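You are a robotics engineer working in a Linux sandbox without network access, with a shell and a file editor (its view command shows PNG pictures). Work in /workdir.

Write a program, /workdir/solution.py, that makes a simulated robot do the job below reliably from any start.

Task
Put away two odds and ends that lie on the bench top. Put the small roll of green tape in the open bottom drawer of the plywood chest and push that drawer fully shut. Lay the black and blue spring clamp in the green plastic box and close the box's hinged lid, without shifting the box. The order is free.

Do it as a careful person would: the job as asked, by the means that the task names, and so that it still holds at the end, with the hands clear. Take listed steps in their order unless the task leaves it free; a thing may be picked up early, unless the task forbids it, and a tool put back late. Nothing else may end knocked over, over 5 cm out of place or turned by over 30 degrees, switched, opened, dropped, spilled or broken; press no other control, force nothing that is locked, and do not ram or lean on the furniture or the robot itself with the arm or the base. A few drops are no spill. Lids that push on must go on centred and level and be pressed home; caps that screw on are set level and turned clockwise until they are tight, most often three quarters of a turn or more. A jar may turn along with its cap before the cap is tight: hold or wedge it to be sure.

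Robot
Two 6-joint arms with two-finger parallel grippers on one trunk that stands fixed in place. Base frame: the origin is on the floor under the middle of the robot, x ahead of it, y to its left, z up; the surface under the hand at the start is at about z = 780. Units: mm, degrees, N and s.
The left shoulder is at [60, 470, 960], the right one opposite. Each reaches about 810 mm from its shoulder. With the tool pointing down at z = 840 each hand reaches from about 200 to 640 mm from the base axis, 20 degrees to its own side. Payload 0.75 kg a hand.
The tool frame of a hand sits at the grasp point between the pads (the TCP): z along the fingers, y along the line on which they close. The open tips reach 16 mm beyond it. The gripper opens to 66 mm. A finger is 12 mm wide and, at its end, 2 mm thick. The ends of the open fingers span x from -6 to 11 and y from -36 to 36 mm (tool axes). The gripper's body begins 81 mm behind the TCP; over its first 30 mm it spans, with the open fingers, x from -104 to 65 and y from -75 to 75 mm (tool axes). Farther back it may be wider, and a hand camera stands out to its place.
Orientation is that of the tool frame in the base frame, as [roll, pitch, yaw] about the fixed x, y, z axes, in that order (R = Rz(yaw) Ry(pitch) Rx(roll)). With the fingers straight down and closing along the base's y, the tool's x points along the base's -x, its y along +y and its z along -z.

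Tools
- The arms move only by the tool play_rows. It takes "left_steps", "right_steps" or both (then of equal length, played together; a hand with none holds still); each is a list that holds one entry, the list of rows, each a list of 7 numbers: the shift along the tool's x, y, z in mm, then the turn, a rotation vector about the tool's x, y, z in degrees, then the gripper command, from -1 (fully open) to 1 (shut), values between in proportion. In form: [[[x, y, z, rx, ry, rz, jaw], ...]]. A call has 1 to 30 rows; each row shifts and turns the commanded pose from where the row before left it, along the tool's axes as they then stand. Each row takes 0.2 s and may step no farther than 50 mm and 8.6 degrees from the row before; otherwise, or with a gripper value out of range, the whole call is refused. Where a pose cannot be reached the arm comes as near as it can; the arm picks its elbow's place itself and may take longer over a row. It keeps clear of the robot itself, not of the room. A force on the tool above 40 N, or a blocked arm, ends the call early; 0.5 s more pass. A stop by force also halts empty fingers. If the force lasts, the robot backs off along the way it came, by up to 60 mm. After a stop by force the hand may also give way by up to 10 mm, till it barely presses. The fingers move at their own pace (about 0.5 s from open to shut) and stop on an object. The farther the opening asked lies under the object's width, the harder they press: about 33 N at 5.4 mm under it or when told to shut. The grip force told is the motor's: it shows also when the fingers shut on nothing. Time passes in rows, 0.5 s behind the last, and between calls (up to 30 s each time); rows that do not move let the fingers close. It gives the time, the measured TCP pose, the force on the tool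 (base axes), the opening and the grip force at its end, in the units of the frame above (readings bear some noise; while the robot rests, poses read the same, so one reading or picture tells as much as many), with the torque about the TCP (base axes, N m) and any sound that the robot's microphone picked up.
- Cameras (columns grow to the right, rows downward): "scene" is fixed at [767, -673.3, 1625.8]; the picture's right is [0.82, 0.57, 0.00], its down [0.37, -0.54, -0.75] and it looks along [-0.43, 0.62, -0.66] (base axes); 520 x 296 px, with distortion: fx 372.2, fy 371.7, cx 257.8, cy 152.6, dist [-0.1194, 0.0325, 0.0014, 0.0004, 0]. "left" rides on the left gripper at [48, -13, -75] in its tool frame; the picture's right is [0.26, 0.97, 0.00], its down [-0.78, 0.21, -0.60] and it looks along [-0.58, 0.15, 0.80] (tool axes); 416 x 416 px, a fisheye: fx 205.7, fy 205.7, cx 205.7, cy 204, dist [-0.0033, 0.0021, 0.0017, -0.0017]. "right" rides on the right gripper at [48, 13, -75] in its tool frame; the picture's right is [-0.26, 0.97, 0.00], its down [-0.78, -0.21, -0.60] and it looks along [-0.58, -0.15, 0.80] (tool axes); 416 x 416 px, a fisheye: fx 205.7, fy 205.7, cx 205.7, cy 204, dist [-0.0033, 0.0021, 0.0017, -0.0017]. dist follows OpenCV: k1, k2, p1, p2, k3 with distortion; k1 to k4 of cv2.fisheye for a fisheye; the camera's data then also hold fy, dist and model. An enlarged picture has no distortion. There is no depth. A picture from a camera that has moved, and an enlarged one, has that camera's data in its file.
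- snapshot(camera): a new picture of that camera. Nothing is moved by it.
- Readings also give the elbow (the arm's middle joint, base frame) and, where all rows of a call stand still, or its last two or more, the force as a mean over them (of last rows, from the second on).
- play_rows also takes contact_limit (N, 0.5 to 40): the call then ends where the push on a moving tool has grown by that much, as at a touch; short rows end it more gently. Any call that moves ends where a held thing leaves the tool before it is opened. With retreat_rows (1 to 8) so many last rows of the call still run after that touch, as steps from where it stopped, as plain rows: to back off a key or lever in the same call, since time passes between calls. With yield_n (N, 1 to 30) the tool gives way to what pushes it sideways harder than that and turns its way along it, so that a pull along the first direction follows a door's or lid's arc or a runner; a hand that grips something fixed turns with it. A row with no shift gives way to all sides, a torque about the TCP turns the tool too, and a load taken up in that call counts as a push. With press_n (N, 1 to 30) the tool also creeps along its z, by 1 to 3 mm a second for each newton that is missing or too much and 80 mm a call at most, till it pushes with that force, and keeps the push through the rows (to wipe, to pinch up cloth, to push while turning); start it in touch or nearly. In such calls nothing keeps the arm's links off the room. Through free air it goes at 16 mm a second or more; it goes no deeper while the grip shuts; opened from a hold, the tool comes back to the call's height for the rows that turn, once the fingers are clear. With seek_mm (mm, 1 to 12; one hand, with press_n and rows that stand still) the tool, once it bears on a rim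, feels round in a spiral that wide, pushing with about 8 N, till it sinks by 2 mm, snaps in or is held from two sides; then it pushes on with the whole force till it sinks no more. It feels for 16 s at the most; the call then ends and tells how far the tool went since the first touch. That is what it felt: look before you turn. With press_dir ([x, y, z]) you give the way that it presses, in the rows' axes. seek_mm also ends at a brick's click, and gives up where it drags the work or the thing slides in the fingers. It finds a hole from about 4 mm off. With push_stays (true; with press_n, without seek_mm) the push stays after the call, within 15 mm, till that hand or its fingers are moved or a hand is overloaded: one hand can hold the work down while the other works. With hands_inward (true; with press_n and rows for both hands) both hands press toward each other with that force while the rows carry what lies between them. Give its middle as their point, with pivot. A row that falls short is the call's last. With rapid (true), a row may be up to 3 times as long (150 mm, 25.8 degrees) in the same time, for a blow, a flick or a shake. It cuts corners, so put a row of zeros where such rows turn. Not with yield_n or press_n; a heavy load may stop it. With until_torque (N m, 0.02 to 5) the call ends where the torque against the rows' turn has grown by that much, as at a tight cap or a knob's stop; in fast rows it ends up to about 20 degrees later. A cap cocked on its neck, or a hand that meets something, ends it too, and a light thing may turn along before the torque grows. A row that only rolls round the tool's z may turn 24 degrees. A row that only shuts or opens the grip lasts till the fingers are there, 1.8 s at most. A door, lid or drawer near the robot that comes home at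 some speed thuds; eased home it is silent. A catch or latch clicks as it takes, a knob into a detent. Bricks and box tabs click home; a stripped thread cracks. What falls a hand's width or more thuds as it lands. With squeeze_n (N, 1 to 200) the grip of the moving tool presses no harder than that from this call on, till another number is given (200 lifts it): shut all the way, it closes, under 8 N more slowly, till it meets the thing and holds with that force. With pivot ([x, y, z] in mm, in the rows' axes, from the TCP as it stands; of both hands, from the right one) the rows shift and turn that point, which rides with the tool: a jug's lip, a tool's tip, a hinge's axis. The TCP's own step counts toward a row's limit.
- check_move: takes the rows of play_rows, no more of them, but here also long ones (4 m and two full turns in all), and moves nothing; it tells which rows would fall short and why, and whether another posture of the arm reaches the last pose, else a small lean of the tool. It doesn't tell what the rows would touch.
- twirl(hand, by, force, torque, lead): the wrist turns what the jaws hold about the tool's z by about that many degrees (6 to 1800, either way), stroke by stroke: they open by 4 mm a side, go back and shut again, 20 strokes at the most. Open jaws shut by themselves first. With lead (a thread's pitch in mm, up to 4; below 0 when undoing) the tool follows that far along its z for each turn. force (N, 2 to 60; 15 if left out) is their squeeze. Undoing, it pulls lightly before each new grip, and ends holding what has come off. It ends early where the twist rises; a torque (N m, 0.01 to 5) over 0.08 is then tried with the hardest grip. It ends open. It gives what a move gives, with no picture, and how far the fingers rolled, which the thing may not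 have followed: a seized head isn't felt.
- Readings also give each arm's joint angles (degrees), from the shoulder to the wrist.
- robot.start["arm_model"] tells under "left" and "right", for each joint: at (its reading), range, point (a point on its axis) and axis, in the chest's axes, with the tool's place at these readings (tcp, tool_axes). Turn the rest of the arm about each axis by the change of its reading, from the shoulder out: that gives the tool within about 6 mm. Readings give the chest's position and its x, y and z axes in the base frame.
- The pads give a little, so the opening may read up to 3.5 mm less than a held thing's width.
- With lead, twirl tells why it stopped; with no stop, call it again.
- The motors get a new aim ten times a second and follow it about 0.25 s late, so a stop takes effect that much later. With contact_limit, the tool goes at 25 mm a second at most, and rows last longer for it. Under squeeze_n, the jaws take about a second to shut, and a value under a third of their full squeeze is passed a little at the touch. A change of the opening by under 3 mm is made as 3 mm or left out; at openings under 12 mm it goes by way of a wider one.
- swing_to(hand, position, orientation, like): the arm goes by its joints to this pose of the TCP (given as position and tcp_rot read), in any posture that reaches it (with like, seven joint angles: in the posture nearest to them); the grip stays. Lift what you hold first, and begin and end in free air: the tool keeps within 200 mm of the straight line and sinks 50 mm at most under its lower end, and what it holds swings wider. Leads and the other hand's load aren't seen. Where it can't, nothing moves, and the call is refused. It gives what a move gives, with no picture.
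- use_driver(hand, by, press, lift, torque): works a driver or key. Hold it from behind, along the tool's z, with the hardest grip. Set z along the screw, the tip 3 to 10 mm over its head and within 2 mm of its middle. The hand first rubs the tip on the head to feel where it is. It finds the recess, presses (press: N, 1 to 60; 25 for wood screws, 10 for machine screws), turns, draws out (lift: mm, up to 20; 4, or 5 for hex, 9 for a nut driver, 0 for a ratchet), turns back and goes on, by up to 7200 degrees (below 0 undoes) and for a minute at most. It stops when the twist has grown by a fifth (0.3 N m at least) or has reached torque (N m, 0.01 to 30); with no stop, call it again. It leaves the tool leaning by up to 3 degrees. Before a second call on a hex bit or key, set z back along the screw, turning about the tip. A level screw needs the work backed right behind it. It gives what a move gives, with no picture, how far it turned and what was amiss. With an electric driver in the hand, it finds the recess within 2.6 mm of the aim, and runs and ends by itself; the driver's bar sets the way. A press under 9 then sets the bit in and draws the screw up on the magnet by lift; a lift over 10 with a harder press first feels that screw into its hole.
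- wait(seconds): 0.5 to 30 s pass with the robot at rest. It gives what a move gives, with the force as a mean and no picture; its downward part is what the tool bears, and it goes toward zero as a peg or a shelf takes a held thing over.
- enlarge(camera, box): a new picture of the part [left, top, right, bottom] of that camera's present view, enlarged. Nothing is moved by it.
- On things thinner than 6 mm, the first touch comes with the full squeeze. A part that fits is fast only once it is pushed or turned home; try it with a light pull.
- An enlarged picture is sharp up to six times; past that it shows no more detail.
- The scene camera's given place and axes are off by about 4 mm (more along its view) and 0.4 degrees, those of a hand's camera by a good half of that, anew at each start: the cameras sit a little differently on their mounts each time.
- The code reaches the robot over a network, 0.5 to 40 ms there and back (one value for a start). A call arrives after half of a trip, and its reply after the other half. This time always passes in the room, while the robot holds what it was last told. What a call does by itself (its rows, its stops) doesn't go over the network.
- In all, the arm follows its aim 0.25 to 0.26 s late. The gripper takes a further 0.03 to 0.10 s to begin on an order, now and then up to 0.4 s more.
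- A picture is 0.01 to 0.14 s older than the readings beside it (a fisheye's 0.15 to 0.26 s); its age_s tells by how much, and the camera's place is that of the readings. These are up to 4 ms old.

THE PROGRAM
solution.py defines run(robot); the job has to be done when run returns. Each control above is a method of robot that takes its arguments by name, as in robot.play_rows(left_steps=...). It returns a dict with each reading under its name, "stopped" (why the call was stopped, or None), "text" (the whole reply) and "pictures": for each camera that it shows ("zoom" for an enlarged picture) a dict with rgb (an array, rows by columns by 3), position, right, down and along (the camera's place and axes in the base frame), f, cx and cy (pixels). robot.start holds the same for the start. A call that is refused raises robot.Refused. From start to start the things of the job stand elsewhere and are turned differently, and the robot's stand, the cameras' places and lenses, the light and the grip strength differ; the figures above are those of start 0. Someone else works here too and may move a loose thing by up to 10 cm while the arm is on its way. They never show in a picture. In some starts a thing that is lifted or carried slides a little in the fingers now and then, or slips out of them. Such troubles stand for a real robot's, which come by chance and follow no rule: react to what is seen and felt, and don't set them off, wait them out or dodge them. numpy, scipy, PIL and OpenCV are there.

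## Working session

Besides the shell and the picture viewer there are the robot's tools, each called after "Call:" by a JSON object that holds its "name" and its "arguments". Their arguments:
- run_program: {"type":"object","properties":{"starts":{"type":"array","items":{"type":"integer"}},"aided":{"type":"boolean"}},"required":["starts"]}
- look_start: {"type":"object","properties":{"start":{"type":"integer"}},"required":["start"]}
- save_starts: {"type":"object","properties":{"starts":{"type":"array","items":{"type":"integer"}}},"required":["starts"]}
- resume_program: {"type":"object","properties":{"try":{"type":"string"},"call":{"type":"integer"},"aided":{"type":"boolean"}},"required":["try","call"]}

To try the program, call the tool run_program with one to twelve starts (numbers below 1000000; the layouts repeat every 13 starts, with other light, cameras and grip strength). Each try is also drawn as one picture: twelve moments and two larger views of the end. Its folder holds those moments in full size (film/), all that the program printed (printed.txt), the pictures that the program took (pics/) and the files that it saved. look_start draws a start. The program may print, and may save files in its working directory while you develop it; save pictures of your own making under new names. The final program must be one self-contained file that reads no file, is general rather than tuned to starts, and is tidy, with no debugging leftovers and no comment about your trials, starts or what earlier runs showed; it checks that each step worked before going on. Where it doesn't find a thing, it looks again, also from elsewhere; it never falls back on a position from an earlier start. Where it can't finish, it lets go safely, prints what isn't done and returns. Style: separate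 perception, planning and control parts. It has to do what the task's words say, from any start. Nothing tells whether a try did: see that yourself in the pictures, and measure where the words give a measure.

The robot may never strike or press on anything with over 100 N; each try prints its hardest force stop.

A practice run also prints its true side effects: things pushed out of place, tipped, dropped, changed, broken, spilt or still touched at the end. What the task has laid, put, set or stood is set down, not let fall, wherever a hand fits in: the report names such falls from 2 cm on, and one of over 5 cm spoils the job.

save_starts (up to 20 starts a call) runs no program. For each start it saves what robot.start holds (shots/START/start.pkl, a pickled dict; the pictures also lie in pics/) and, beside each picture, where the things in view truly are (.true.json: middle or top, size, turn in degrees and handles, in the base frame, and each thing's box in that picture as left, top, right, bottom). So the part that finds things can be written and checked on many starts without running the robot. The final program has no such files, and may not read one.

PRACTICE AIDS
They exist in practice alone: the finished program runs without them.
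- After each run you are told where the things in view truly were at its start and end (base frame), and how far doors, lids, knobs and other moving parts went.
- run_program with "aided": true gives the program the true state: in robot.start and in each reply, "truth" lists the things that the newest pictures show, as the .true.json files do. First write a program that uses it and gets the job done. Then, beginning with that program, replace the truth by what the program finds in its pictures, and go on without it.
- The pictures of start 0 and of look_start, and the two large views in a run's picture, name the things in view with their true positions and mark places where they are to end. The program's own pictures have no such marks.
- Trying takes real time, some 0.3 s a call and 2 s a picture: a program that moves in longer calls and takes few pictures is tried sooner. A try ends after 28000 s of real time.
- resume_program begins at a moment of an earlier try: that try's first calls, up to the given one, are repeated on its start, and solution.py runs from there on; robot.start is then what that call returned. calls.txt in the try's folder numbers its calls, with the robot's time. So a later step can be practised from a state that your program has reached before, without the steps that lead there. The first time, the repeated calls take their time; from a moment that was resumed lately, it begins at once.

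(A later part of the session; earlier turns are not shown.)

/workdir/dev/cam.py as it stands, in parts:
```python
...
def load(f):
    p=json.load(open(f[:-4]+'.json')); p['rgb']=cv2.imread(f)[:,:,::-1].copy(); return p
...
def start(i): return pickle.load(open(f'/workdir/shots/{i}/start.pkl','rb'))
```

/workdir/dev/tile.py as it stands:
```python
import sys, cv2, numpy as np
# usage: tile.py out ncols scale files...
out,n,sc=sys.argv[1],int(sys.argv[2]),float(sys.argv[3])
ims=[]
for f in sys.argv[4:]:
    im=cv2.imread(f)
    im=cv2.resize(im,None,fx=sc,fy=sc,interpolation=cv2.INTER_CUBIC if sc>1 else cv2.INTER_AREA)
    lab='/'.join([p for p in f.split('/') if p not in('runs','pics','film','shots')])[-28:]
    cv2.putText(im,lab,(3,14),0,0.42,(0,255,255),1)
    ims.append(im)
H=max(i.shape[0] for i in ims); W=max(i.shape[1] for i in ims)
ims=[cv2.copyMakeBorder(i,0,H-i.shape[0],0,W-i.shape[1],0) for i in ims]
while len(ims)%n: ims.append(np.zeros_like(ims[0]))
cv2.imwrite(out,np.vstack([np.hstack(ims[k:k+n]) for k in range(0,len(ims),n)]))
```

```bash
cd /workdir; cat > dev/seq.py <<'E'
import sys,glob,json,re,os
for d in sorted(glob.glob(f'/workdir/runs/{sys.argv[1]}_start*'),key=lambda s:int(s.split('start')[1])):
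    pics=sorted(f for f in glob.glob(d+'/pics/*.json') if not os.path.basename(f).startswith('000'))
    out=[];last=0;k=0
    for l in open(d+'/calls.txt'):
        n,t,_,tool=l.split()[:4]; t=float(t)
        if tool=='play_rows': out.append(f'{t-last:.1f}')
        else:
            p=json.load(open(pics[k]))['position']; b=os.path.basename(pics[k]); k+=1
            out.append(f'[{b[:3]}{b[4]} {p[0]/10:.0f},{p[1]/10:.0f},{p[2]/10:.0f}]')
        last=t
    print(d.split('/')[-1],'printed',os.path.getsize(d+'/printed.txt'),' '.join(out),'\n')
E
python dev/seq.py 024
```

```text
024_start75 printed 0 5.4 [003l 53,20,112] 7.4 [006l 33,32,92] 10.3 4.3 [010l 32,43,92] 5.7 [013l 34,42,92] 2.2 1.3 [016l 34,42,89] 2.1 0.9 2.2 [021l 34,42,91] 7.7 2.3 [025l 56,15,107] 6.7 1.9 1.6 1.5 0.9 6.6 2.5 3.2 [038l 57,17,110] 6.9 6.6 2.3 3.8 2.3 4.3 [049l 46,17,107] 9.3 0.7 [053l 45,19,94] 2.3 [055l 45,18,90] 1.8 1.4 1.9 [060l 45,18,92] 7.4 2.5 [064l 40,10,97] 1.9 3.6 1.5 0.9 4.1 [071l 40,10,96] 6.4 [074l 19,3,103] 2.1 6.5 2.7 2.1 [080l 40,6,97] 1.9 1.9 1.6 0.9 0.9 0.9 2.2 5.1 

024_start76 printed 0 6.3 3.6 [004l 53,23,114] 10.2 3.0 [008l 32,42,92] 2.0 [011l 32,43,90] 2.1 0.9 2.2 [016l 32,43,92] 7.8 2.2 [020l 56,15,107] 1.9 6.5 2.2 1.5 1.6 0.9 6.5 2.8 2.0 [033l 52,18,111] 6.7 6.4 3.7 2.3 4.2 [042l 46,16,107] 8.4 [045l 25,26,92] 7.5 [048l 25,18,90] 2.9 1.5 1.4 [053l 24,18,87] 2.7 1.3 1.5 2.9 [059l 24,18,90] 7.5 1.5 [063l 23,-10,93] 2.5 5.0 1.5 0.9 5.4 [071l 23,-11,92] 7.3 [073l 38,8,103] 2.0 6.8 4.9 6.7 4.5 [082r 31,-16,99] 2.0 1.6 0.9 1.0 0.9 0.9 1.0 0.9 0.9 2.2 4.4 

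024_start77 printed 0 6.7 4.5 [004l 57,22,115] 10.2 1.7 [008l 43,33,92] 4.3 6.2 [013l 43,39,92] 7.9 [016l 43,41,92] 2.2 [018l 43,41,89] 2.2 1.3 1.9 [023l 43,41,91] 7.8 [026l 59,20,107] [027l 59,20,107] 2.6 [029l 59,20,108] 6.7 1.7 1.4 1.3 1.5 1.0 6.5 2.5 4.5 [043l 62,28,113] 7.7 4.5 6.6 0.7 3.3 2.5 2.9 [054l 51,22,107] 11.3 [057l 20,9,111] 13.4 [060l 44,12,93] 2.2 [062l 44,12,90] 1.9 1.4 2.0 [067l 43,12,92] 3.3 [069l 36,5,93] 2.8 1.5 1.9 1.0 3.3 [076l 36,5,93] 10.3 5.4 [080r 41,-8,93] 2.0 [082r 42,-7,90] 1.9 1.4 2.0 [087r 42,-7,92] 5.1 [089r 37,-26,98] 3.9 1.6 1.8 4.1 [095r 36,-26,97] 5.6 [098r 15,-17,104] 2.1 6.5 4.2 2.1 [104r 39,-23,99] 2.0 1.7 0.9 1.0 0.9 0.9 1.0 2.1 4.0 

024_start78 printed 0 6.3 5.5 [005l 59,21,112] 10.2 1.5 [009l 26,25,92] 2.5 1.3 [013l 26,25,90] 2.5 0.9 1.9 [018l 26,26,92] 7.1 [021l 54,12,108] 1.8 6.6 1.3 1.5 1.7 6.6 1.9 1.6 [032l 49,15,107] 7.6 2.4 6.3 4.1 2.3 2.4 [042l 47,17,106] 8.6 1.1 6.3 [048r 24,9,91] 2.3 [050r 25,9,87] 1.9 1.4 1.9 [055r 25,8,89] 6.3 [058r 31,-18,95] 2.1 3.4 1.3 1.5 0.9 3.7 [066r 31,-18,94] 6.8 [069r 51,-27,102] 2.0 6.6 3.1 1.9 [075r 32,-11,99] 2.0 1.7 0.9 1.0 0.9 0.9 0.9 0.9 2.1 4.7 

024_start79 printed 0 6.4 [003l 54,13,113] 10.4 2.7 [007l 28,40,92] 2.6 [010l 29,40,89] 10.4 1.7 [014l 33,32,92] 2.0 [016l 34,32,89] 2.1 0.9 2.2 [021l 33,32,92] 7.7 0.8 [025l 54,12,107] 2.0 6.5 1.4 1.7 1.8 6.6 1.9 1.9 [036l 50,14,107] 7.1 6.6 3.7 2.3 4.7 [045l 46,11,106] 13.2 [048l 22,19,107] 22.6 [051l 31,27,90] 2.5 [053l 31,27,87] 2.7 1.5 2.7 [058l 31,27,89] 7.0 [060l 43,-1,92] 2.5 4.4 1.7 1.4 4.7 [068l 43,-0,91] 6.6 5.3 [072r 15,-9,102] 1.9 6.5 2.6 1.9 [078r 38,-18,99] 2.0 1.4 1.5 1.0 0.9 2.2 4.4 

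024_start80 printed 0 5.8 [003l 59,25,113] 9.7 [006l 31,46,92] 2.8 [008l 31,46,89] 9.8 [011l 40,39,92] 2.1 [013l 40,39,89] 1.9 1.0 1.9 [018l 40,39,92] 7.3 [021l 59,21,106] 1.7 6.7 1.5 1.5 1.3 6.6 2.1 1.7 [032l 56,23,106] 7.6 2.1 6.5 1.0 4.0 2.6 2.6 [044l 52,27,105] 8.9 1.5 [048l 31,24,94] 2.1 [050l 31,24,90] 1.8 1.4 2.0 [055l 31,24,93] 7.4 2.1 [059l 44,15,97] 1.9 3.9 1.3 1.6 1.3 4.6 [068l 44,15,96] 7.7 5.0 [072r 43,-12,103] 2.0 6.6 1.9 6.1 4.3 [080l 32,10,99] 1.9 1.6 0.9 0.9 1.0 2.1 4.3 

024_start81 printed 0 6.5 [003r 57,-22,113] 13.9 [006r 36,-2,115] 15.0 4.6 [010l 32,23,93] 2.1 [013l 33,23,90] 1.9 0.9 1.9 [017l 33,23,93] 5.9 [020l 35,1,94] 2.5 1.6 0.9 2.9 [026l 35,1,94] 10.8 1.2 5.6 [032r 24,2,93] 2.4 [034r 23,2,89] 1.9 0.9 2.0 [039r 24,2,92] 7.9 0.7 [043r 56,-15,106] 1.7 1.5 6.6 2.9 1.3 1.5 0.9 6.6 3.5 2.0 [057r 52,-18,106] 5.0 1.7 6.7 4.7 3.9 2.5 5.2 [069r 46,-16,111] 7.4 [071r 27,-6,114] 9.9 6.6 0.7 [076l 38,7,90] 1.8 1.4 [080l 39,7,87] 1.8 1.4 1.9 [084l 39,7,90] 3.4 [087l 31,-1,91] 1.8 2.5 1.9 0.9 3.2 [094l 31,-1,91] 8.2 6.6 0.9 [099r 42,-8,93] 2.0 [101r 42,-8,90] 1.9 1.4 1.4 1.9 [106r 42,-8,93] 7.0 [109r 23,-27,96] 4.1 1.7 1.6 4.5 [114r 23,-27,97] 5.7 [117r 45,-34,106] 2.1 6.5 4.3 1.5 [123r 26,-24,99] 1.8 1.5 1.5 0.9 0.9 0.9 0.9 2.1 4.0 

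024_start82 printed 0 5.8 [003l 53,17,111] 7.6 [006l 28,27,92] 2.0 [008l 28,28,89] 2.0 0.9 2.1 [013l 28,28,92] 7.3 [016l 56,15,107] 1.7 6.7 1.7 1.5 1.6 0.9 6.5 2.3 1.9 [029l 51,19,108] 6.2 6.5 3.5 2.3 4.8 [038l 47,16,110] 7.2 [041l 43,30,92] 2.2 1.4 1.3 [045l 43,30,89] 1.8 1.3 1.5 2.3 1.2 2.8 [054l 41,20,106] 5.4 [057l 43,31,92] 2.0 [059l 43,31,89] 1.9 1.4 1.9 [064l 43,31,91] 7.4 [067l 28,-3,96] 2.1 4.1 1.3 1.5 0.9 4.6 [076l 28,-3,95] 7.2 6.2 [080r 16,-18,102] 2.3 6.5 5.7 1.9 [087r 36,-4,100] 2.2 1.7 0.9 1.0 0.9 0.9 2.1 4.8 

024_start83 printed 0 6.1 4.3 [004l 56,23,115] 9.7 0.7 [008l 32,28,92] 3.3 1.4 [012l 32,28,89] 2.5 0.9 2.0 [017l 32,28,92] 7.9 1.0 [021l 56,19,107] 1.7 6.5 2.3 1.5 0.9 6.6 2.5 2.1 [032l 52,22,107] 7.6 1.1 6.3 4.1 2.3 4.1 [042l 47,19,107] 8.1 6.6 [047r 40,11,94] 2.1 [049r 41,11,91] 2.0 1.5 1.9 [054r 41,11,93] 7.5 1.8 [058r 27,-20,99] [059r 27,-20,99] 2.2 [061r 26,-21,100] 2.1 3.3 1.6 1.7 4.0 [069r 27,-20,99] 5.1 [071r 48,-29,104] 2.0 6.5 3.3 2.2 [078r 25,-19,99] 1.8 1.3 1.6 0.9 0.9 1.1 0.9 2.2 4.1 

024_start84 printed 0 6.5 5.2 [005l 59,19,112] 11.3 4.9 [009l 42,36,93] 2.1 [012l 42,37,90] 2.3 1.0 1.9 [017l 42,37,92] 7.7 2.0 [021l 54,12,107] 1.7 6.6 1.1 1.6 1.2 6.7 1.5 1.9 [032l 49,14,107] 7.7 2.1 6.5 4.2 2.4 2.7 [042l 48,19,108] 11.5 [045l 42,17,94] 2.3 [047l 42,17,90] 2.0 1.5 1.9 [052l 42,17,93] 8.7 3.1 [056l 28,-9,96] [057l 28,-9,96] 8.3 [060l 41,8,113] [061l 41,8,113] [062l 41,8,113] 7.4 3.4 [066l 43,23,94] [067l 43,23,94] 8.6 3.4 [071l 27,-10,96] 4.8 1.8 1.8 5.3 [077l 27,-10,96] 7.0 5.5 [081r 52,-27,103] 2.1 6.5 2.2 1.9 [087r 38,-10,98] 1.9 1.5 1.6 0.9 1.0 0.9 1.0 0.9 1.0 0.9 2.2 6.3 

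024_start85 printed 0 6.0 3.9 [004l 51,21,110] 7.7 [007l 24,20,92] 2.7 [009l 24,20,90] 2.2 0.9 1.9 [014l 24,20,92] 7.3 [017l 56,15,107] 6.7 1.9 1.5 1.6 1.3 6.6 2.3 2.2 [029l 53,19,107] 7.5 1.9 6.6 3.5 2.3 4.7 [039l 46,13,107] 9.4 6.7 2.1 [045r 37,0,95] 2.2 [047r 38,0,92] 1.8 1.4 1.9 [052r 38,0,94] 7.7 3.9 [056r 27,-12,99] [057r 27,-12,99] 2.7 [060r 27,-12,99] 6.7 1.7 2.1 0.9 6.6 1.7 [069r 26,-12,99] 7.3 2.2 [073r 48,-21,103] 2.0 6.6 6.3 1.5 [079r 27,-23,99] 2.1 1.7 0.9 1.0 0.9 1.1 1.0 2.1 5.4 

024_start86 printed 0 7.1 [003r 53,-6,112] 9.7 6.1 [008l 34,16,92] 2.0 [010l 34,16,89] 1.8 0.9 2.0 [015l 34,16,92] 7.8 [018l 54,11,106] 4.5 [020l 36,25,117] [021l 36,25,117] 4.8 [024l 55,11,106] 1.9 6.7 1.1 1.5 1.4 6.5 1.7 3.3 [035l 55,15,111] 7.3 6.3 4.1 2.5 3.0 [044l 47,22,101] 7.2 5.0 [048r 28,-17,93] 2.0 [051r 28,-17,90] 1.8 1.5 2.0 [055r 28,-17,93] 7.6 1.7 [059r 30,-32,97] 4.7 1.5 1.0 4.9 [066r 30,-32,97] 7.4 3.4 [070r 52,-28,105] 2.0 6.5 6.5 0.8 1.6 [078r 36,-44,99] 1.8 1.7 0.9 0.9 1.0 0.9 0.9 2.3 6.0 
```

```bash
cd /workdir && F=""; for x in 75:038_left:071_left 76:033_left:071_left 77:043_left:095_right 78:032_left:066_right 79:036_left:068_left 80:032_left:068_left 81:057_right:114_right 82:029_left:076_left 83:032_left:069_right 84:032_left:077_left 85:029_left:069_right 86:035_left:066_right; do IFS=: read s a b <<< "$x"; F="$F runs/024_start$s/pics/$a.png runs/024_start$s/pics/$b.png"; done; python dev/tile.py dev/t.png 6 0.62 $F
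```

```text
(no output)
```

View /workdir/dev/t.png

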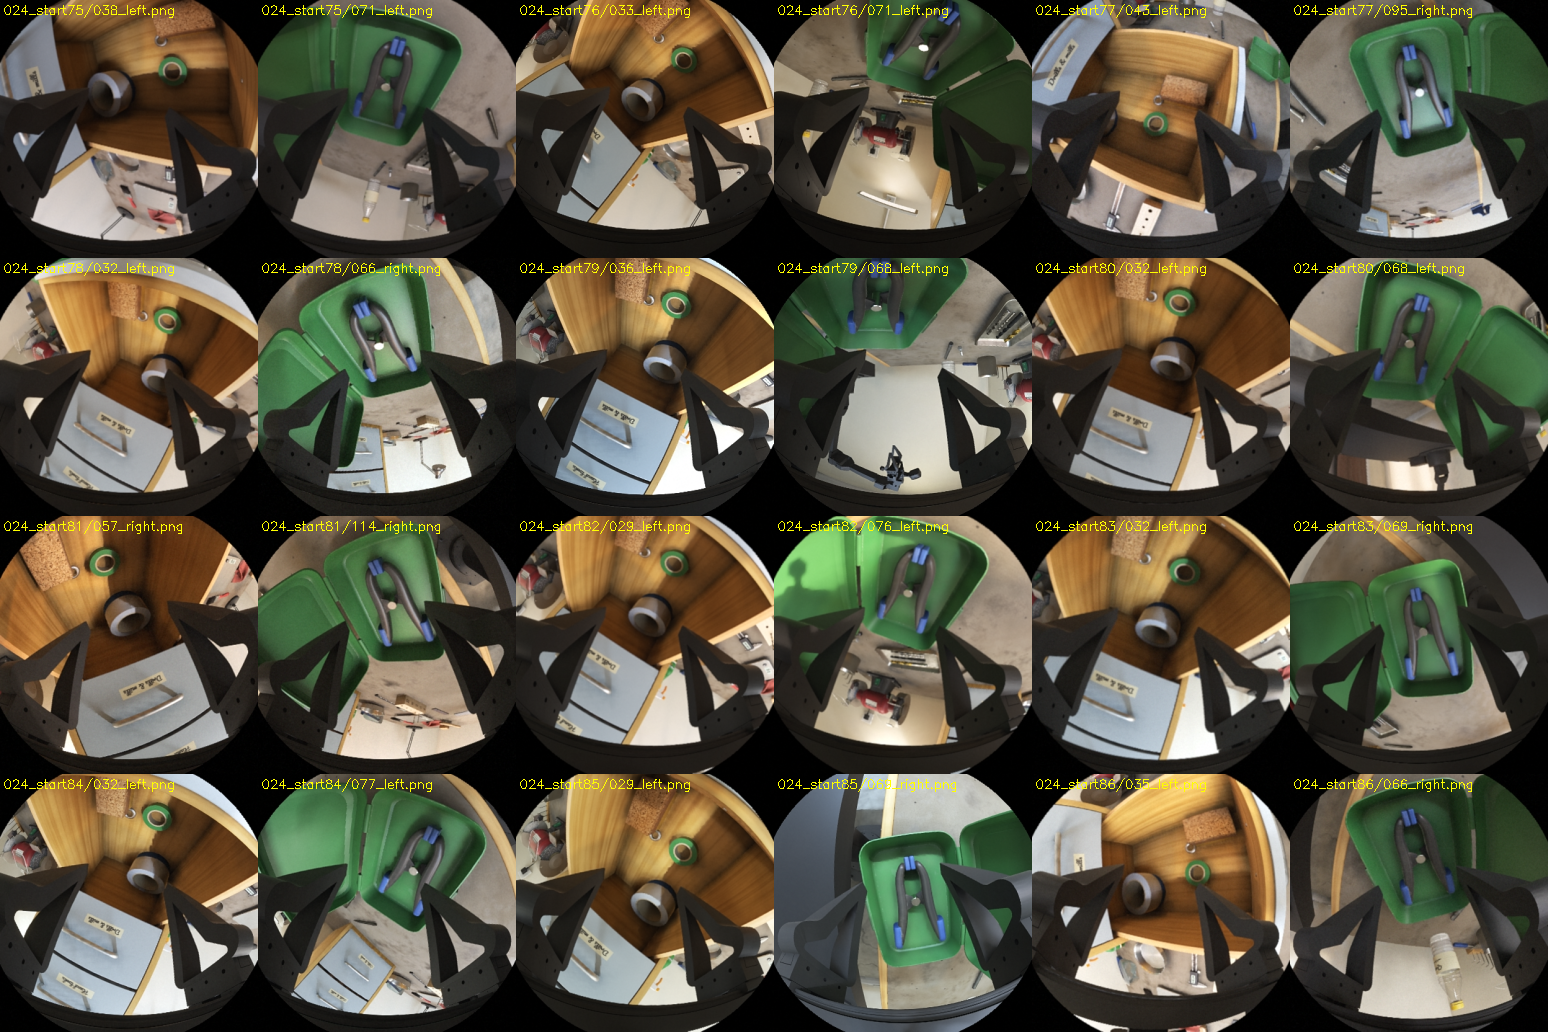

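```bash
cd /workdir && R=runs/024_start; python dev/tile.py dev/t.png 6 0.62 ${R}82/pics/045_left.png ${R}82/pics/054_left.png ${R}82/pics/064_left.png ${R}77/pics/023_left.png ${R}77/pics/026_left.png ${R}77/pics/029_left.png ${R}83/pics/054_right.png ${R}83/pics/058_right.png ${R}83/pics/061_right.png ${R}85/pics/052_right.png ${R}85/pics/056_right.png ${R}85/pics/060_right.png ${R}84/pics/052_left.png ${R}84/pics/056_left.png ${R}84/pics/060_left.png ${R}84/pics/062_left.png ${R}84/pics/066_left.png ${R}84/pics/071_left.png ${R}86/pics/015_left.png ${R}86/pics/018_left.png ${R}86/pics/020_left.png ${R}86/pics/024_left.png; for s in 80 86; do echo $s; sed -n '22,38p' ${R}$s/calls.txt | tr '\n' ';'; echo; done
```

```text
80
22 61.7 s play_rows;23 63.8 s play_rows;24 65.5 s play_rows;25 65.5 s snapshot;26 73.1 s play_rows;27 75.2 s play_rows;28 81.7 s play_rows;29 82.7 s play_rows;30 86.7 s play_rows;31 89.3 s play_rows;32 91.9 s play_rows;33 91.9 s snapshot;34 100.8 s play_rows;35 102.3 s play_rows;36 102.3 s snapshot;37 104.4 s play_rows;38 104.4 s snapshot;
86
22 58.4 s play_rows;23 59.8 s play_rows;24 66.3 s play_rows;25 68.0 s play_rows;26 71.3 s play_rows;27 71.3 s snapshot;28 78.6 s play_rows;29 84.9 s play_rows;30 89.0 s play_rows;31 91.5 s play_rows;32 94.5 s play_rows;33 94.6 s snapshot;34 101.8 s play_rows;35 106.8 s play_rows;36 106.9 s snapshot;37 108.9 s play_rows;38 108.9 s snapshot;
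```

View /workdir/dev/t.png

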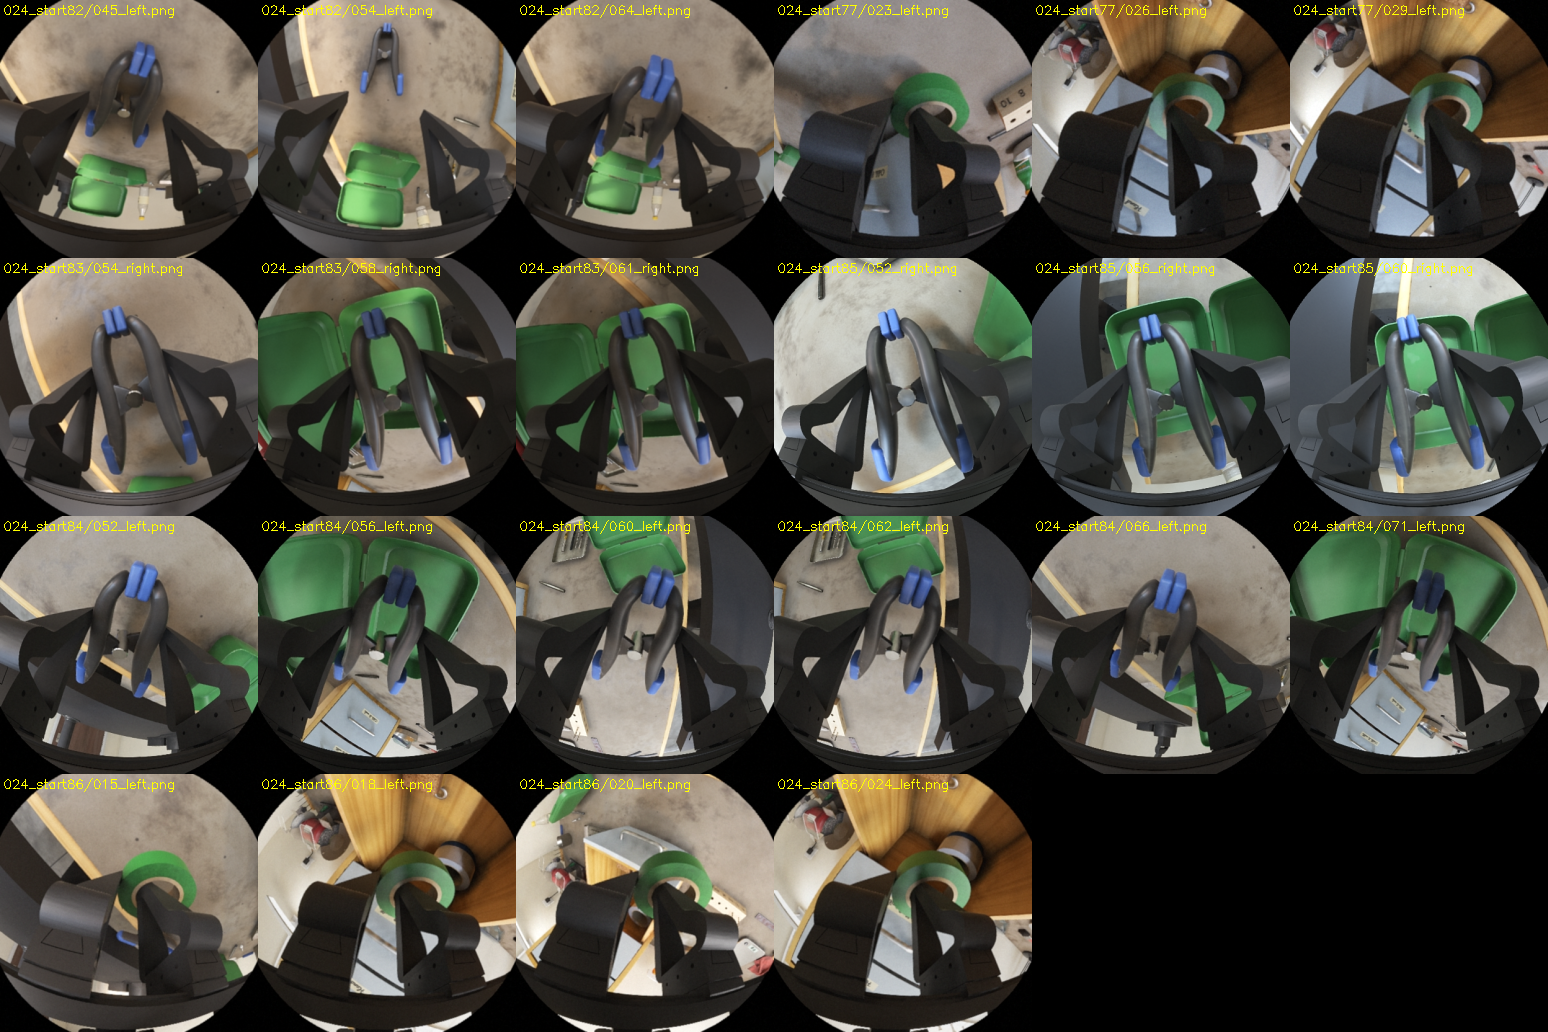

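```bash
cd /workdir && md5sum solution.py dev/solution_024.py && wc -l solution.py && ls -d */024* 024* 2>/dev/null | head -20; find . -maxdepth 3 -type d -name "024_start8[06]" 
```

```text
815934e010e2453b36a8bf7d1a552882  solution.py
815934e010e2453b36a8bf7d1a552882  dev/solution_024.py
2048 solution.py
runs/024_start75
runs/024_start76
runs/024_start77
runs/024_start78
runs/024_start79
runs/024_start80
runs/024_start81
runs/024_start82
runs/024_start83
runs/024_start84
runs/024_start85
runs/024_start86
./runs/024_start86
./runs/024_start80
```

```bash
cd /workdir && ls runs/024_start80 && cat runs/024_start80/calls.txt | cut -c1-200 | head -70; echo ------; cat runs/024_start86/calls.txt | cut -c1-200 | head -70
```

```text
calls.txt
film
film.png
pics
printed.txt
solution.py
1 5.8 s play_rows
2 5.8 s snapshot
3 15.5 s play_rows
4 15.5 s snapshot
5 18.3 s play_rows
6 18.4 s snapshot
7 28.2 s play_rows
8 28.2 s snapshot
9 30.3 s play_rows
10 30.3 s snapshot
11 32.2 s play_rows
12 33.2 s play_rows
13 35.1 s play_rows
14 35.1 s snapshot
15 42.4 s play_rows
16 42.4 s snapshot
17 44.1 s play_rows
18 50.8 s play_rows
19 52.3 s play_rows
20 53.8 s play_rows
21 55.1 s play_rows
22 61.7 s play_rows
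23 63.8 s play_rows
24 65.5 s play_rows
25 65.5 s snapshot
26 73.1 s play_rows
27 75.2 s play_rows
28 81.7 s play_rows
29 82.7 s play_rows
30 86.7 s play_rows
31 89.3 s play_rows
32 91.9 s play_rows
33 91.9 s snapshot
34 100.8 s play_rows
35 102.3 s play_rows
36 102.3 s snapshot
37 104.4 s play_rows
38 104.4 s snapshot
39 106.2 s play_rows
40 107.6 s play_rows
41 109.6 s play_rows
42 109.6 s snapshot
43 117.0 s play_rows
44 119.1 s play_rows
45 119.1 s snapshot
46 121.0 s play_rows
47 124.9 s play_rows
48 126.2 s play_rows
49 127.8 s play_rows
50 129.1 s play_rows
51 133.7 s play_rows
52 133.7 s snapshot
53 141.4 s play_rows
54 146.4 s play_rows
55 146.4 s snapshot
56 148.4 s play_rows
57 155.0 s play_rows
58 156.9 s play_rows
59 163.0 s play_rows
60 167.3 s play_rows
61 167.4 s snapshot
62 169.3 s play_rows
63 170.9 s play_rows
64 171.8 s play_rows
65 172.7 s play_rows
66 173.7 s play_rows
67 175.8 s play_rows
68 180.1 s play_rows
------
1 7.1 s play_rows
2 7.1 s snapshot
3 16.8 s play_rows
4 22.9 s play_rows
5 23.0 s snapshot
6 25.0 s play_rows
7 25.1 s snapshot
8 26.9 s play_rows
9 27.8 s play_rows
10 29.8 s play_rows
11 29.8 s snapshot
12 37.6 s play_rows
13 37.7 s snapshot
14 42.2 s play_rows
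15 42.3 s snapshot
16 42.4 s snapshot
17 47.2 s play_rows
18 47.2 s snapshot
19 49.1 s play_rows
20 55.8 s play_rows
21 56.9 s play_rows
22 58.4 s play_rows
23 59.8 s play_rows
24 66.3 s play_rows
25 68.0 s play_rows
26 71.3 s play_rows
27 71.3 s snapshot
28 78.6 s play_rows
29 84.9 s play_rows
30 89.0 s play_rows
31 91.5 s play_rows
32 94.5 s play_rows
33 94.6 s snapshot
34 101.8 s play_rows
35 106.8 s play_rows
36 106.9 s snapshot
37 108.9 s play_rows
38 108.9 s snapshot
39 110.7 s play_rows
40 112.2 s play_rows
41 114.2 s play_rows
42 114.2 s snapshot
43 121.8 s play_rows
44 123.5 s play_rows
45 123.5 s snapshot
46 128.2 s play_rows
47 129.7 s play_rows
48 130.7 s play_rows
49 135.6 s play_rows
50 135.6 s snapshot
51 143.0 s play_rows
52 146.4 s play_rows
53 146.4 s snapshot
54 148.4 s play_rows
55 154.9 s play_rows
56 161.4 s play_rows
57 162.2 s play_rows
58 163.8 s play_rows
59 163.9 s snapshot
60 165.7 s play_rows
61 167.4 s play_rows
62 168.3 s play_rows
63 169.2 s play_rows
64 170.2 s play_rows
65 171.1 s play_rows
66 172.0 s play_rows
67 174.3 s play_rows
68 180.3 s play_rows
```

```bash
cd /workdir && cat > solution.py <<'EOF'
def run(robot):
    print("stopped:", robot.start.get("stopped"))
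    print(robot.start.get("text"))
EOF
```

```text
(no output)
```

Call:
{"name": "resume_program", "arguments": {"try": "024_start80", "call": 30}}

```text
start 80: the program ran to its end; ended at 87 s after 0 calls; force stops 1, the hardest at 47 N; side effects: junk drawer is still touched; picture: runs/025_start80/film.png
truly, at the start (base frame, mm): spare insulating tape middle [372.0, 418.0, 789.0], turned -25.0 degrees; odds and ends drawer middle [709.0, 200.0, 874.0], slid to 260.0 (shut 0.0, open 285.0); spring clamp middle [383.0, 277.0, 792.0], turned -147.0 degrees; green box top [386.0, 74.0, 784.0], turned -149.0 degrees; plastic box lid middle [444.0, -22.0, 890.0], turned to 105.0 degrees (shut 0.0, open 105.0); lid middle [585.0, -475.0, 990.0], turned -70.0 degrees; water bottle middle [585.0, -475.0, 886.0], turned -70.0 degrees; plastic box middle [386.0, 74.0, 801.0], turned -149.0 degrees
truly, at the end (base frame, mm): spare insulating tape middle [951.0, 217.0, 815.0], turned -89.0 degrees; odds and ends drawer middle [969.0, 200.0, 874.0], slid to -0.0 (shut 0.0, open 285.0); spring clamp middle [383.0, 277.0, 792.0], turned -147.0 degrees; green box top [386.0, 74.0, 784.0], turned -149.0 degrees; plastic box lid middle [444.0, -22.0, 890.0], turned to 105.0 degrees (shut 0.0, open 105.0); drill drawer middle [971.0, 200.0, 1051.0], slid to -0.0 (shut 0.0, open 285.0); digital caliper middle [719.0, 495.0, 784.0], turned -90.0 degrees; steel parts dish middle [900.0, 500.0, 801.0], turned -90.0 degrees; drill stand middle [625.0, 500.0, 800.0], turned -90.0 degrees; centre punch middle [700.0, 70.0, 785.0], turned -22.0 degrees; caliper slider middle [729.0, 562.0, 787.0], slid to 0.0 (shut 0.0, open 140.0); hand tool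 drawer middle [971.0, 200.0, 1198.0], slid to 0.0 (shut 0.0, open 285.0); lid middle [585.0, -475.0, 990.0], turned -70.0 degrees; duct tape middle [1112.0, 255.0, 855.0], turned -90.0 degrees; masking tape middle [1115.0, 255.0, 818.0], turned -90.0 degrees; oil spray middle [1110.0, 480.0, 892.0], turned -80.0 degrees
truly, parts that move: odds and ends drawer slides from 0 (shut) to 285 (open) mm: 260 at the start, -0 to 260 on the way, -0 at the end; plastic box lid turns from 0 (shut) to 105 (open) degrees: 105 at the start, 105 to 105 on the way, 105 at the end; drill drawer slides from 0 (shut) to 285 (open) mm: -0 at the start, -0 to -0 on the way, -0 at the end; hand tool drawer slides from 0 (shut) to 285 (open) mm: 0 at the start, 0 to 0 on the way, 0 at the end; caliper slider slides from 0 (shut) to 140 (open) mm: 0 at the start, 0 to 0 on the way, 0 at the end
stopped: stopped in row 18 (left hand): the force on the tool passed its limit at 47 N (the readings are from after the stop); the commanded pose is now the measured one
time: 86.7
left_position: [787.8, 313.0, 954.9]
left_tcp_rot: [98.8, -70.1, 83.8]
left_force: [-6.5, 0.1, -0.7]
left_torque: [-0.04, -0.22, 0.22]
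left_grip_width: 0.0
left_grasp_force: 0.0
left_joint angles: [17.3, 54.4, 0.0, 59.2, -135.1, 27.9, -20.7]
left_elbow: [326.0, 386.9, 1085.9]
right_position: [300.5, -469.9, 1158.2]
right_tcp_rot: [-179.8, -0.6, -179.8]
right_force: [0.2, -0.2, 0.6]
right_torque: [-0.01, -0.04, 0.0]
right_grip_width: 66.1
right_grasp_force: 0.1
right_joint angles: [0.2, -19.1, 0.0, 90.7, -0.2, 109.1, -0.2]
right_elbow: [17.9, -470.1, 1262.9]
left joints allow a turn about the tool's z of: [150.0, -190.0]
chest position: [-0.0, 0.1, 959.9]
chest axes: [[1.0, -0.0001, 0.0002], [0.0001, 1.0, -0.0001], [-0.0002, 0.0001, 1.0]]
stops so far: 1, the hardest at 47 N
stopped in row 18 (left hand): the force on the tool passed its limit at 47 N (the readings are from after the stop); the commanded pose is now the measured one
```

Call:
{"name": "resume_program", "arguments": {"try": "024_start86", "call": 30}}

```text
start 86: the program ran to its end; ended at 89 s after 0 calls; force stops 1, the hardest at 40 N; side effects: junk drawer is still touched; picture: runs/026_start86/film.png
truly, at the start (base frame, mm): spare insulating tape middle [322.0, 95.0, 789.0], turned -87.0 degrees; odds and ends drawer top [652.0, 100.0, 806.0], turned -90.0 degrees; odds and ends drawer middle [659.0, 100.0, 874.0], slid to 260.0 (shut 0.0, open 285.0); spring clamp middle [278.0, -84.0, 793.0], turned -67.0 degrees; green box top [360.0, -373.0, 784.0], turned -49.0 degrees; plastic box lid middle [444.0, -299.0, 890.0], turned to 105.0 degrees (shut 0.0, open 105.0); plastic box middle [360.0, -373.0, 801.0], turned -49.0 degrees; lid middle [535.0, -575.0, 990.0], turned -70.0 degrees; 5 mm twist drill bit middle [575.0, 430.0, 833.0], turned -145.0 degrees; 4 mm twist drill bit middle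 [575.0, 460.0, 827.0], turned 90.0 degrees
truly, at the end (base frame, mm): spare insulating tape middle [902.0, 120.0, 815.0], turned 39.0 degrees; odds and ends drawer middle [919.0, 100.0, 874.0], slid to -0.0 (shut 0.0, open 285.0); spring clamp middle [278.0, -84.0, 793.0], turned -67.0 degrees; green box top [360.0, -373.0, 784.0], turned -49.0 degrees; plastic box lid middle [444.0, -299.0, 890.0], turned to 105.0 degrees (shut 0.0, open 105.0); drill drawer middle [921.0, 100.0, 1051.0], slid to 0.0 (shut 0.0, open 285.0); digital caliper middle [670.0, 395.0, 784.0], turned -90.0 degrees; steel parts dish middle [850.0, 400.0, 801.0], turned -90.0 degrees; lid middle [535.0, -575.0, 990.0], turned -70.0 degrees; drill stand middle [575.0, 400.0, 800.0], turned -90.0 degrees; centre punch middle [650.0, -30.0, 785.0], turned -22.0 degrees; hand tool drawer middle [921.0, 100.0, 1198.0], slid to 0.0 (shut 0.0, open 285.0); caliper slider middle [679.0, 462.0, 787.0], slid to 0.0 (shut 0.0, open 140.0); duct tape middle [1062.0, 155.0, 855.0], turned -90.0 degrees; water bottle middle [535.0, -575.0, 886.0], turned -70.0 degrees; oil spray middle [1060.0, 380.0, 892.0], turned -80.0 degrees
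truly, parts that move: odds and ends drawer slides from 0 (shut) to 285 (open) mm: 260 at the start, -0 to 260 on the way, -0 at the end; plastic box lid turns from 0 (shut) to 105 (open) degrees: 105 at the start, 105 to 105 on the way, 105 at the end; left eye shield turns from 0 (shut) to 95 (open) degrees: -0 at the start, -0 to -0 on the way, -0 at the end; drill drawer slides from 0 (shut) to 285 (open) mm: 0 at the start, 0 to 0 on the way, 0 at the end; hand tool drawer slides from 0 (shut) to 285 (open) mm: 0 at the start, 0 to 0 on the way, 0 at the end; caliper slider slides from 0 (shut) to 140 (open) mm: 0 at the start, 0 to 0 on the way, 0 at the end
stopped: stopped in row 18 (left hand): the force on the tool passed its limit at 40 N (the readings are from after the stop); the commanded pose is now the measured one
time: 89.0
left_position: [744.2, 216.8, 962.6]
left_tcp_rot: [95.5, 25.8, 93.5]
left_force: [-0.8, -1.3, -0.1]
left_torque: [0.05, 0.0, -0.21]
left_grip_width: 0.0
left_grasp_force: 17.6
left_joint angles: [27.9, 52.1, 0.0, 60.9, -118.3, 33.4, 61.4]
left_elbow: [301.1, 341.9, 1097.0]
right_position: [325.0, -470.1, 1159.6]
right_tcp_rot: [-178.7, 6.7, -176.7]
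right_force: [-3.3, 0.5, -5.0]
right_torque: [-0.04, -0.16, -0.04]
right_grip_width: 66.0
right_grasp_force: 0.0
right_joint angles: [0.8, -19.3, 0.0, 90.8, -1.1, 101.8, -2.8]
right_elbow: [17.1, -471.2, 1263.0]
left joints allow a turn about the tool's z of: [230.0, -110.0]
chest position: [-0.5, 0.1, 960.1]
chest axes: [[1.0, 0.0, 0.0004], [0.0, 1.0, -0.0001], [-0.0004, 0.0001, 1.0]]
stops so far: 1, the hardest at 40 N
stopped in row 18 (left hand): the force on the tool passed its limit at 40 N (the readings are from after the stop); the commanded pose is now the measured one
```

```bash
cd /workdir && cp dev/solution_024.py solution.py && md5sum solution.py && ls -t runs | head -4 && for d in $(ls -t runs | head -2); do echo "== $d"; cat runs/$d/printed.txt; done
```

```text
815934e010e2453b36a8bf7d1a552882  solution.py
026_start86
025_start80
024_start81
024_start77
== 026_start86
stopped: stopped in row 18 (left hand): the force on the tool passed its limit at 40 N (the readings are from after the stop); the commanded pose is now the measured one
time: 89.0
left_position: [744.2, 216.8, 962.6]
left_tcp_rot: [95.5, 25.8, 93.5]
left_force: [-0.8, -1.3, -0.1]
left_torque: [0.05, 0.0, -0.21]
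left_grip_width: 0.0
left_grasp_force: 17.6
left_joint angles: [27.9, 52.1, 0.0, 60.9, -118.3, 33.4, 61.4]
left_elbow: [301.1, 341.9, 1097.0]
right_position: [325.0, -470.1, 1159.6]
right_tcp_rot: [-178.7, 6.7, -176.7]
right_force: [-3.3, 0.5, -5.0]
right_torque: [-0.04, -0.16, -0.04]
right_grip_width: 66.0
right_grasp_force: 0.0
right_joint angles: [0.8, -19.3, 0.0, 90.8, -1.1, 101.8, -2.8]
right_elbow: [17.1, -471.2, 1263.0]
left joints allow a turn about the tool's z of: [230.0, -110.0]
chest position: [-0.5, 0.1, 960.1]
chest axes: [[1.0, 0.0, 0.0004], [0.0, 1.0, -0.0001], [-0.0004, 0.0001, 1.0]]
stops so far: 1, the hardest at 40 N
stopped in row 18 (left hand): the force on the tool passed its limit at 40 N (the readings are from after the stop); the commanded pose is now the measured one
== 025_start80
stopped: stopped in row 18 (left hand): the force on the tool passed its limit at 47 N (the readings are from after the stop); the commanded pose is now the measured one
time: 86.7
left_position: [787.8, 313.0, 954.9]
left_tcp_rot: [98.8, -70.1, 83.8]
left_force: [-6.5, 0.1, -0.7]
left_torque: [-0.04, -0.22, 0.22]
left_grip_width: 0.0
left_grasp_force: 0.0
left_joint angles: [17.3, 54.4, 0.0, 59.2, -135.1, 27.9, -20.7]
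left_elbow: [326.0, 386.9, 1085.9]
right_position: [300.5, -469.9, 1158.2]
right_tcp_rot: [-179.8, -0.6, -179.8]
right_force: [0.2, -0.2, 0.6]
right_torque: [-0.01, -0.04, 0.0]
right_grip_width: 66.1
right_grasp_force: 0.1
right_joint angles: [0.2, -19.1, 0.0, 90.7, -0.2, 109.1, -0.2]
right_elbow: [17.9, -470.1, 1262.9]
left joints allow a turn about the tool's z of: [150.0, -190.0]
chest position: [-0.0, 0.1, 959.9]
chest axes: [[1.0, -0.0001, 0.0002], [0.0001, 1.0, -0.0001], [-0.0002, 0.0001, 1.0]]
stops so far: 1, the hardest at 47 N
stopped in row 18 (left hand): the force on the tool passed its limit at 47 N (the readings are from after the stop); the commanded pose is now the measured one
```

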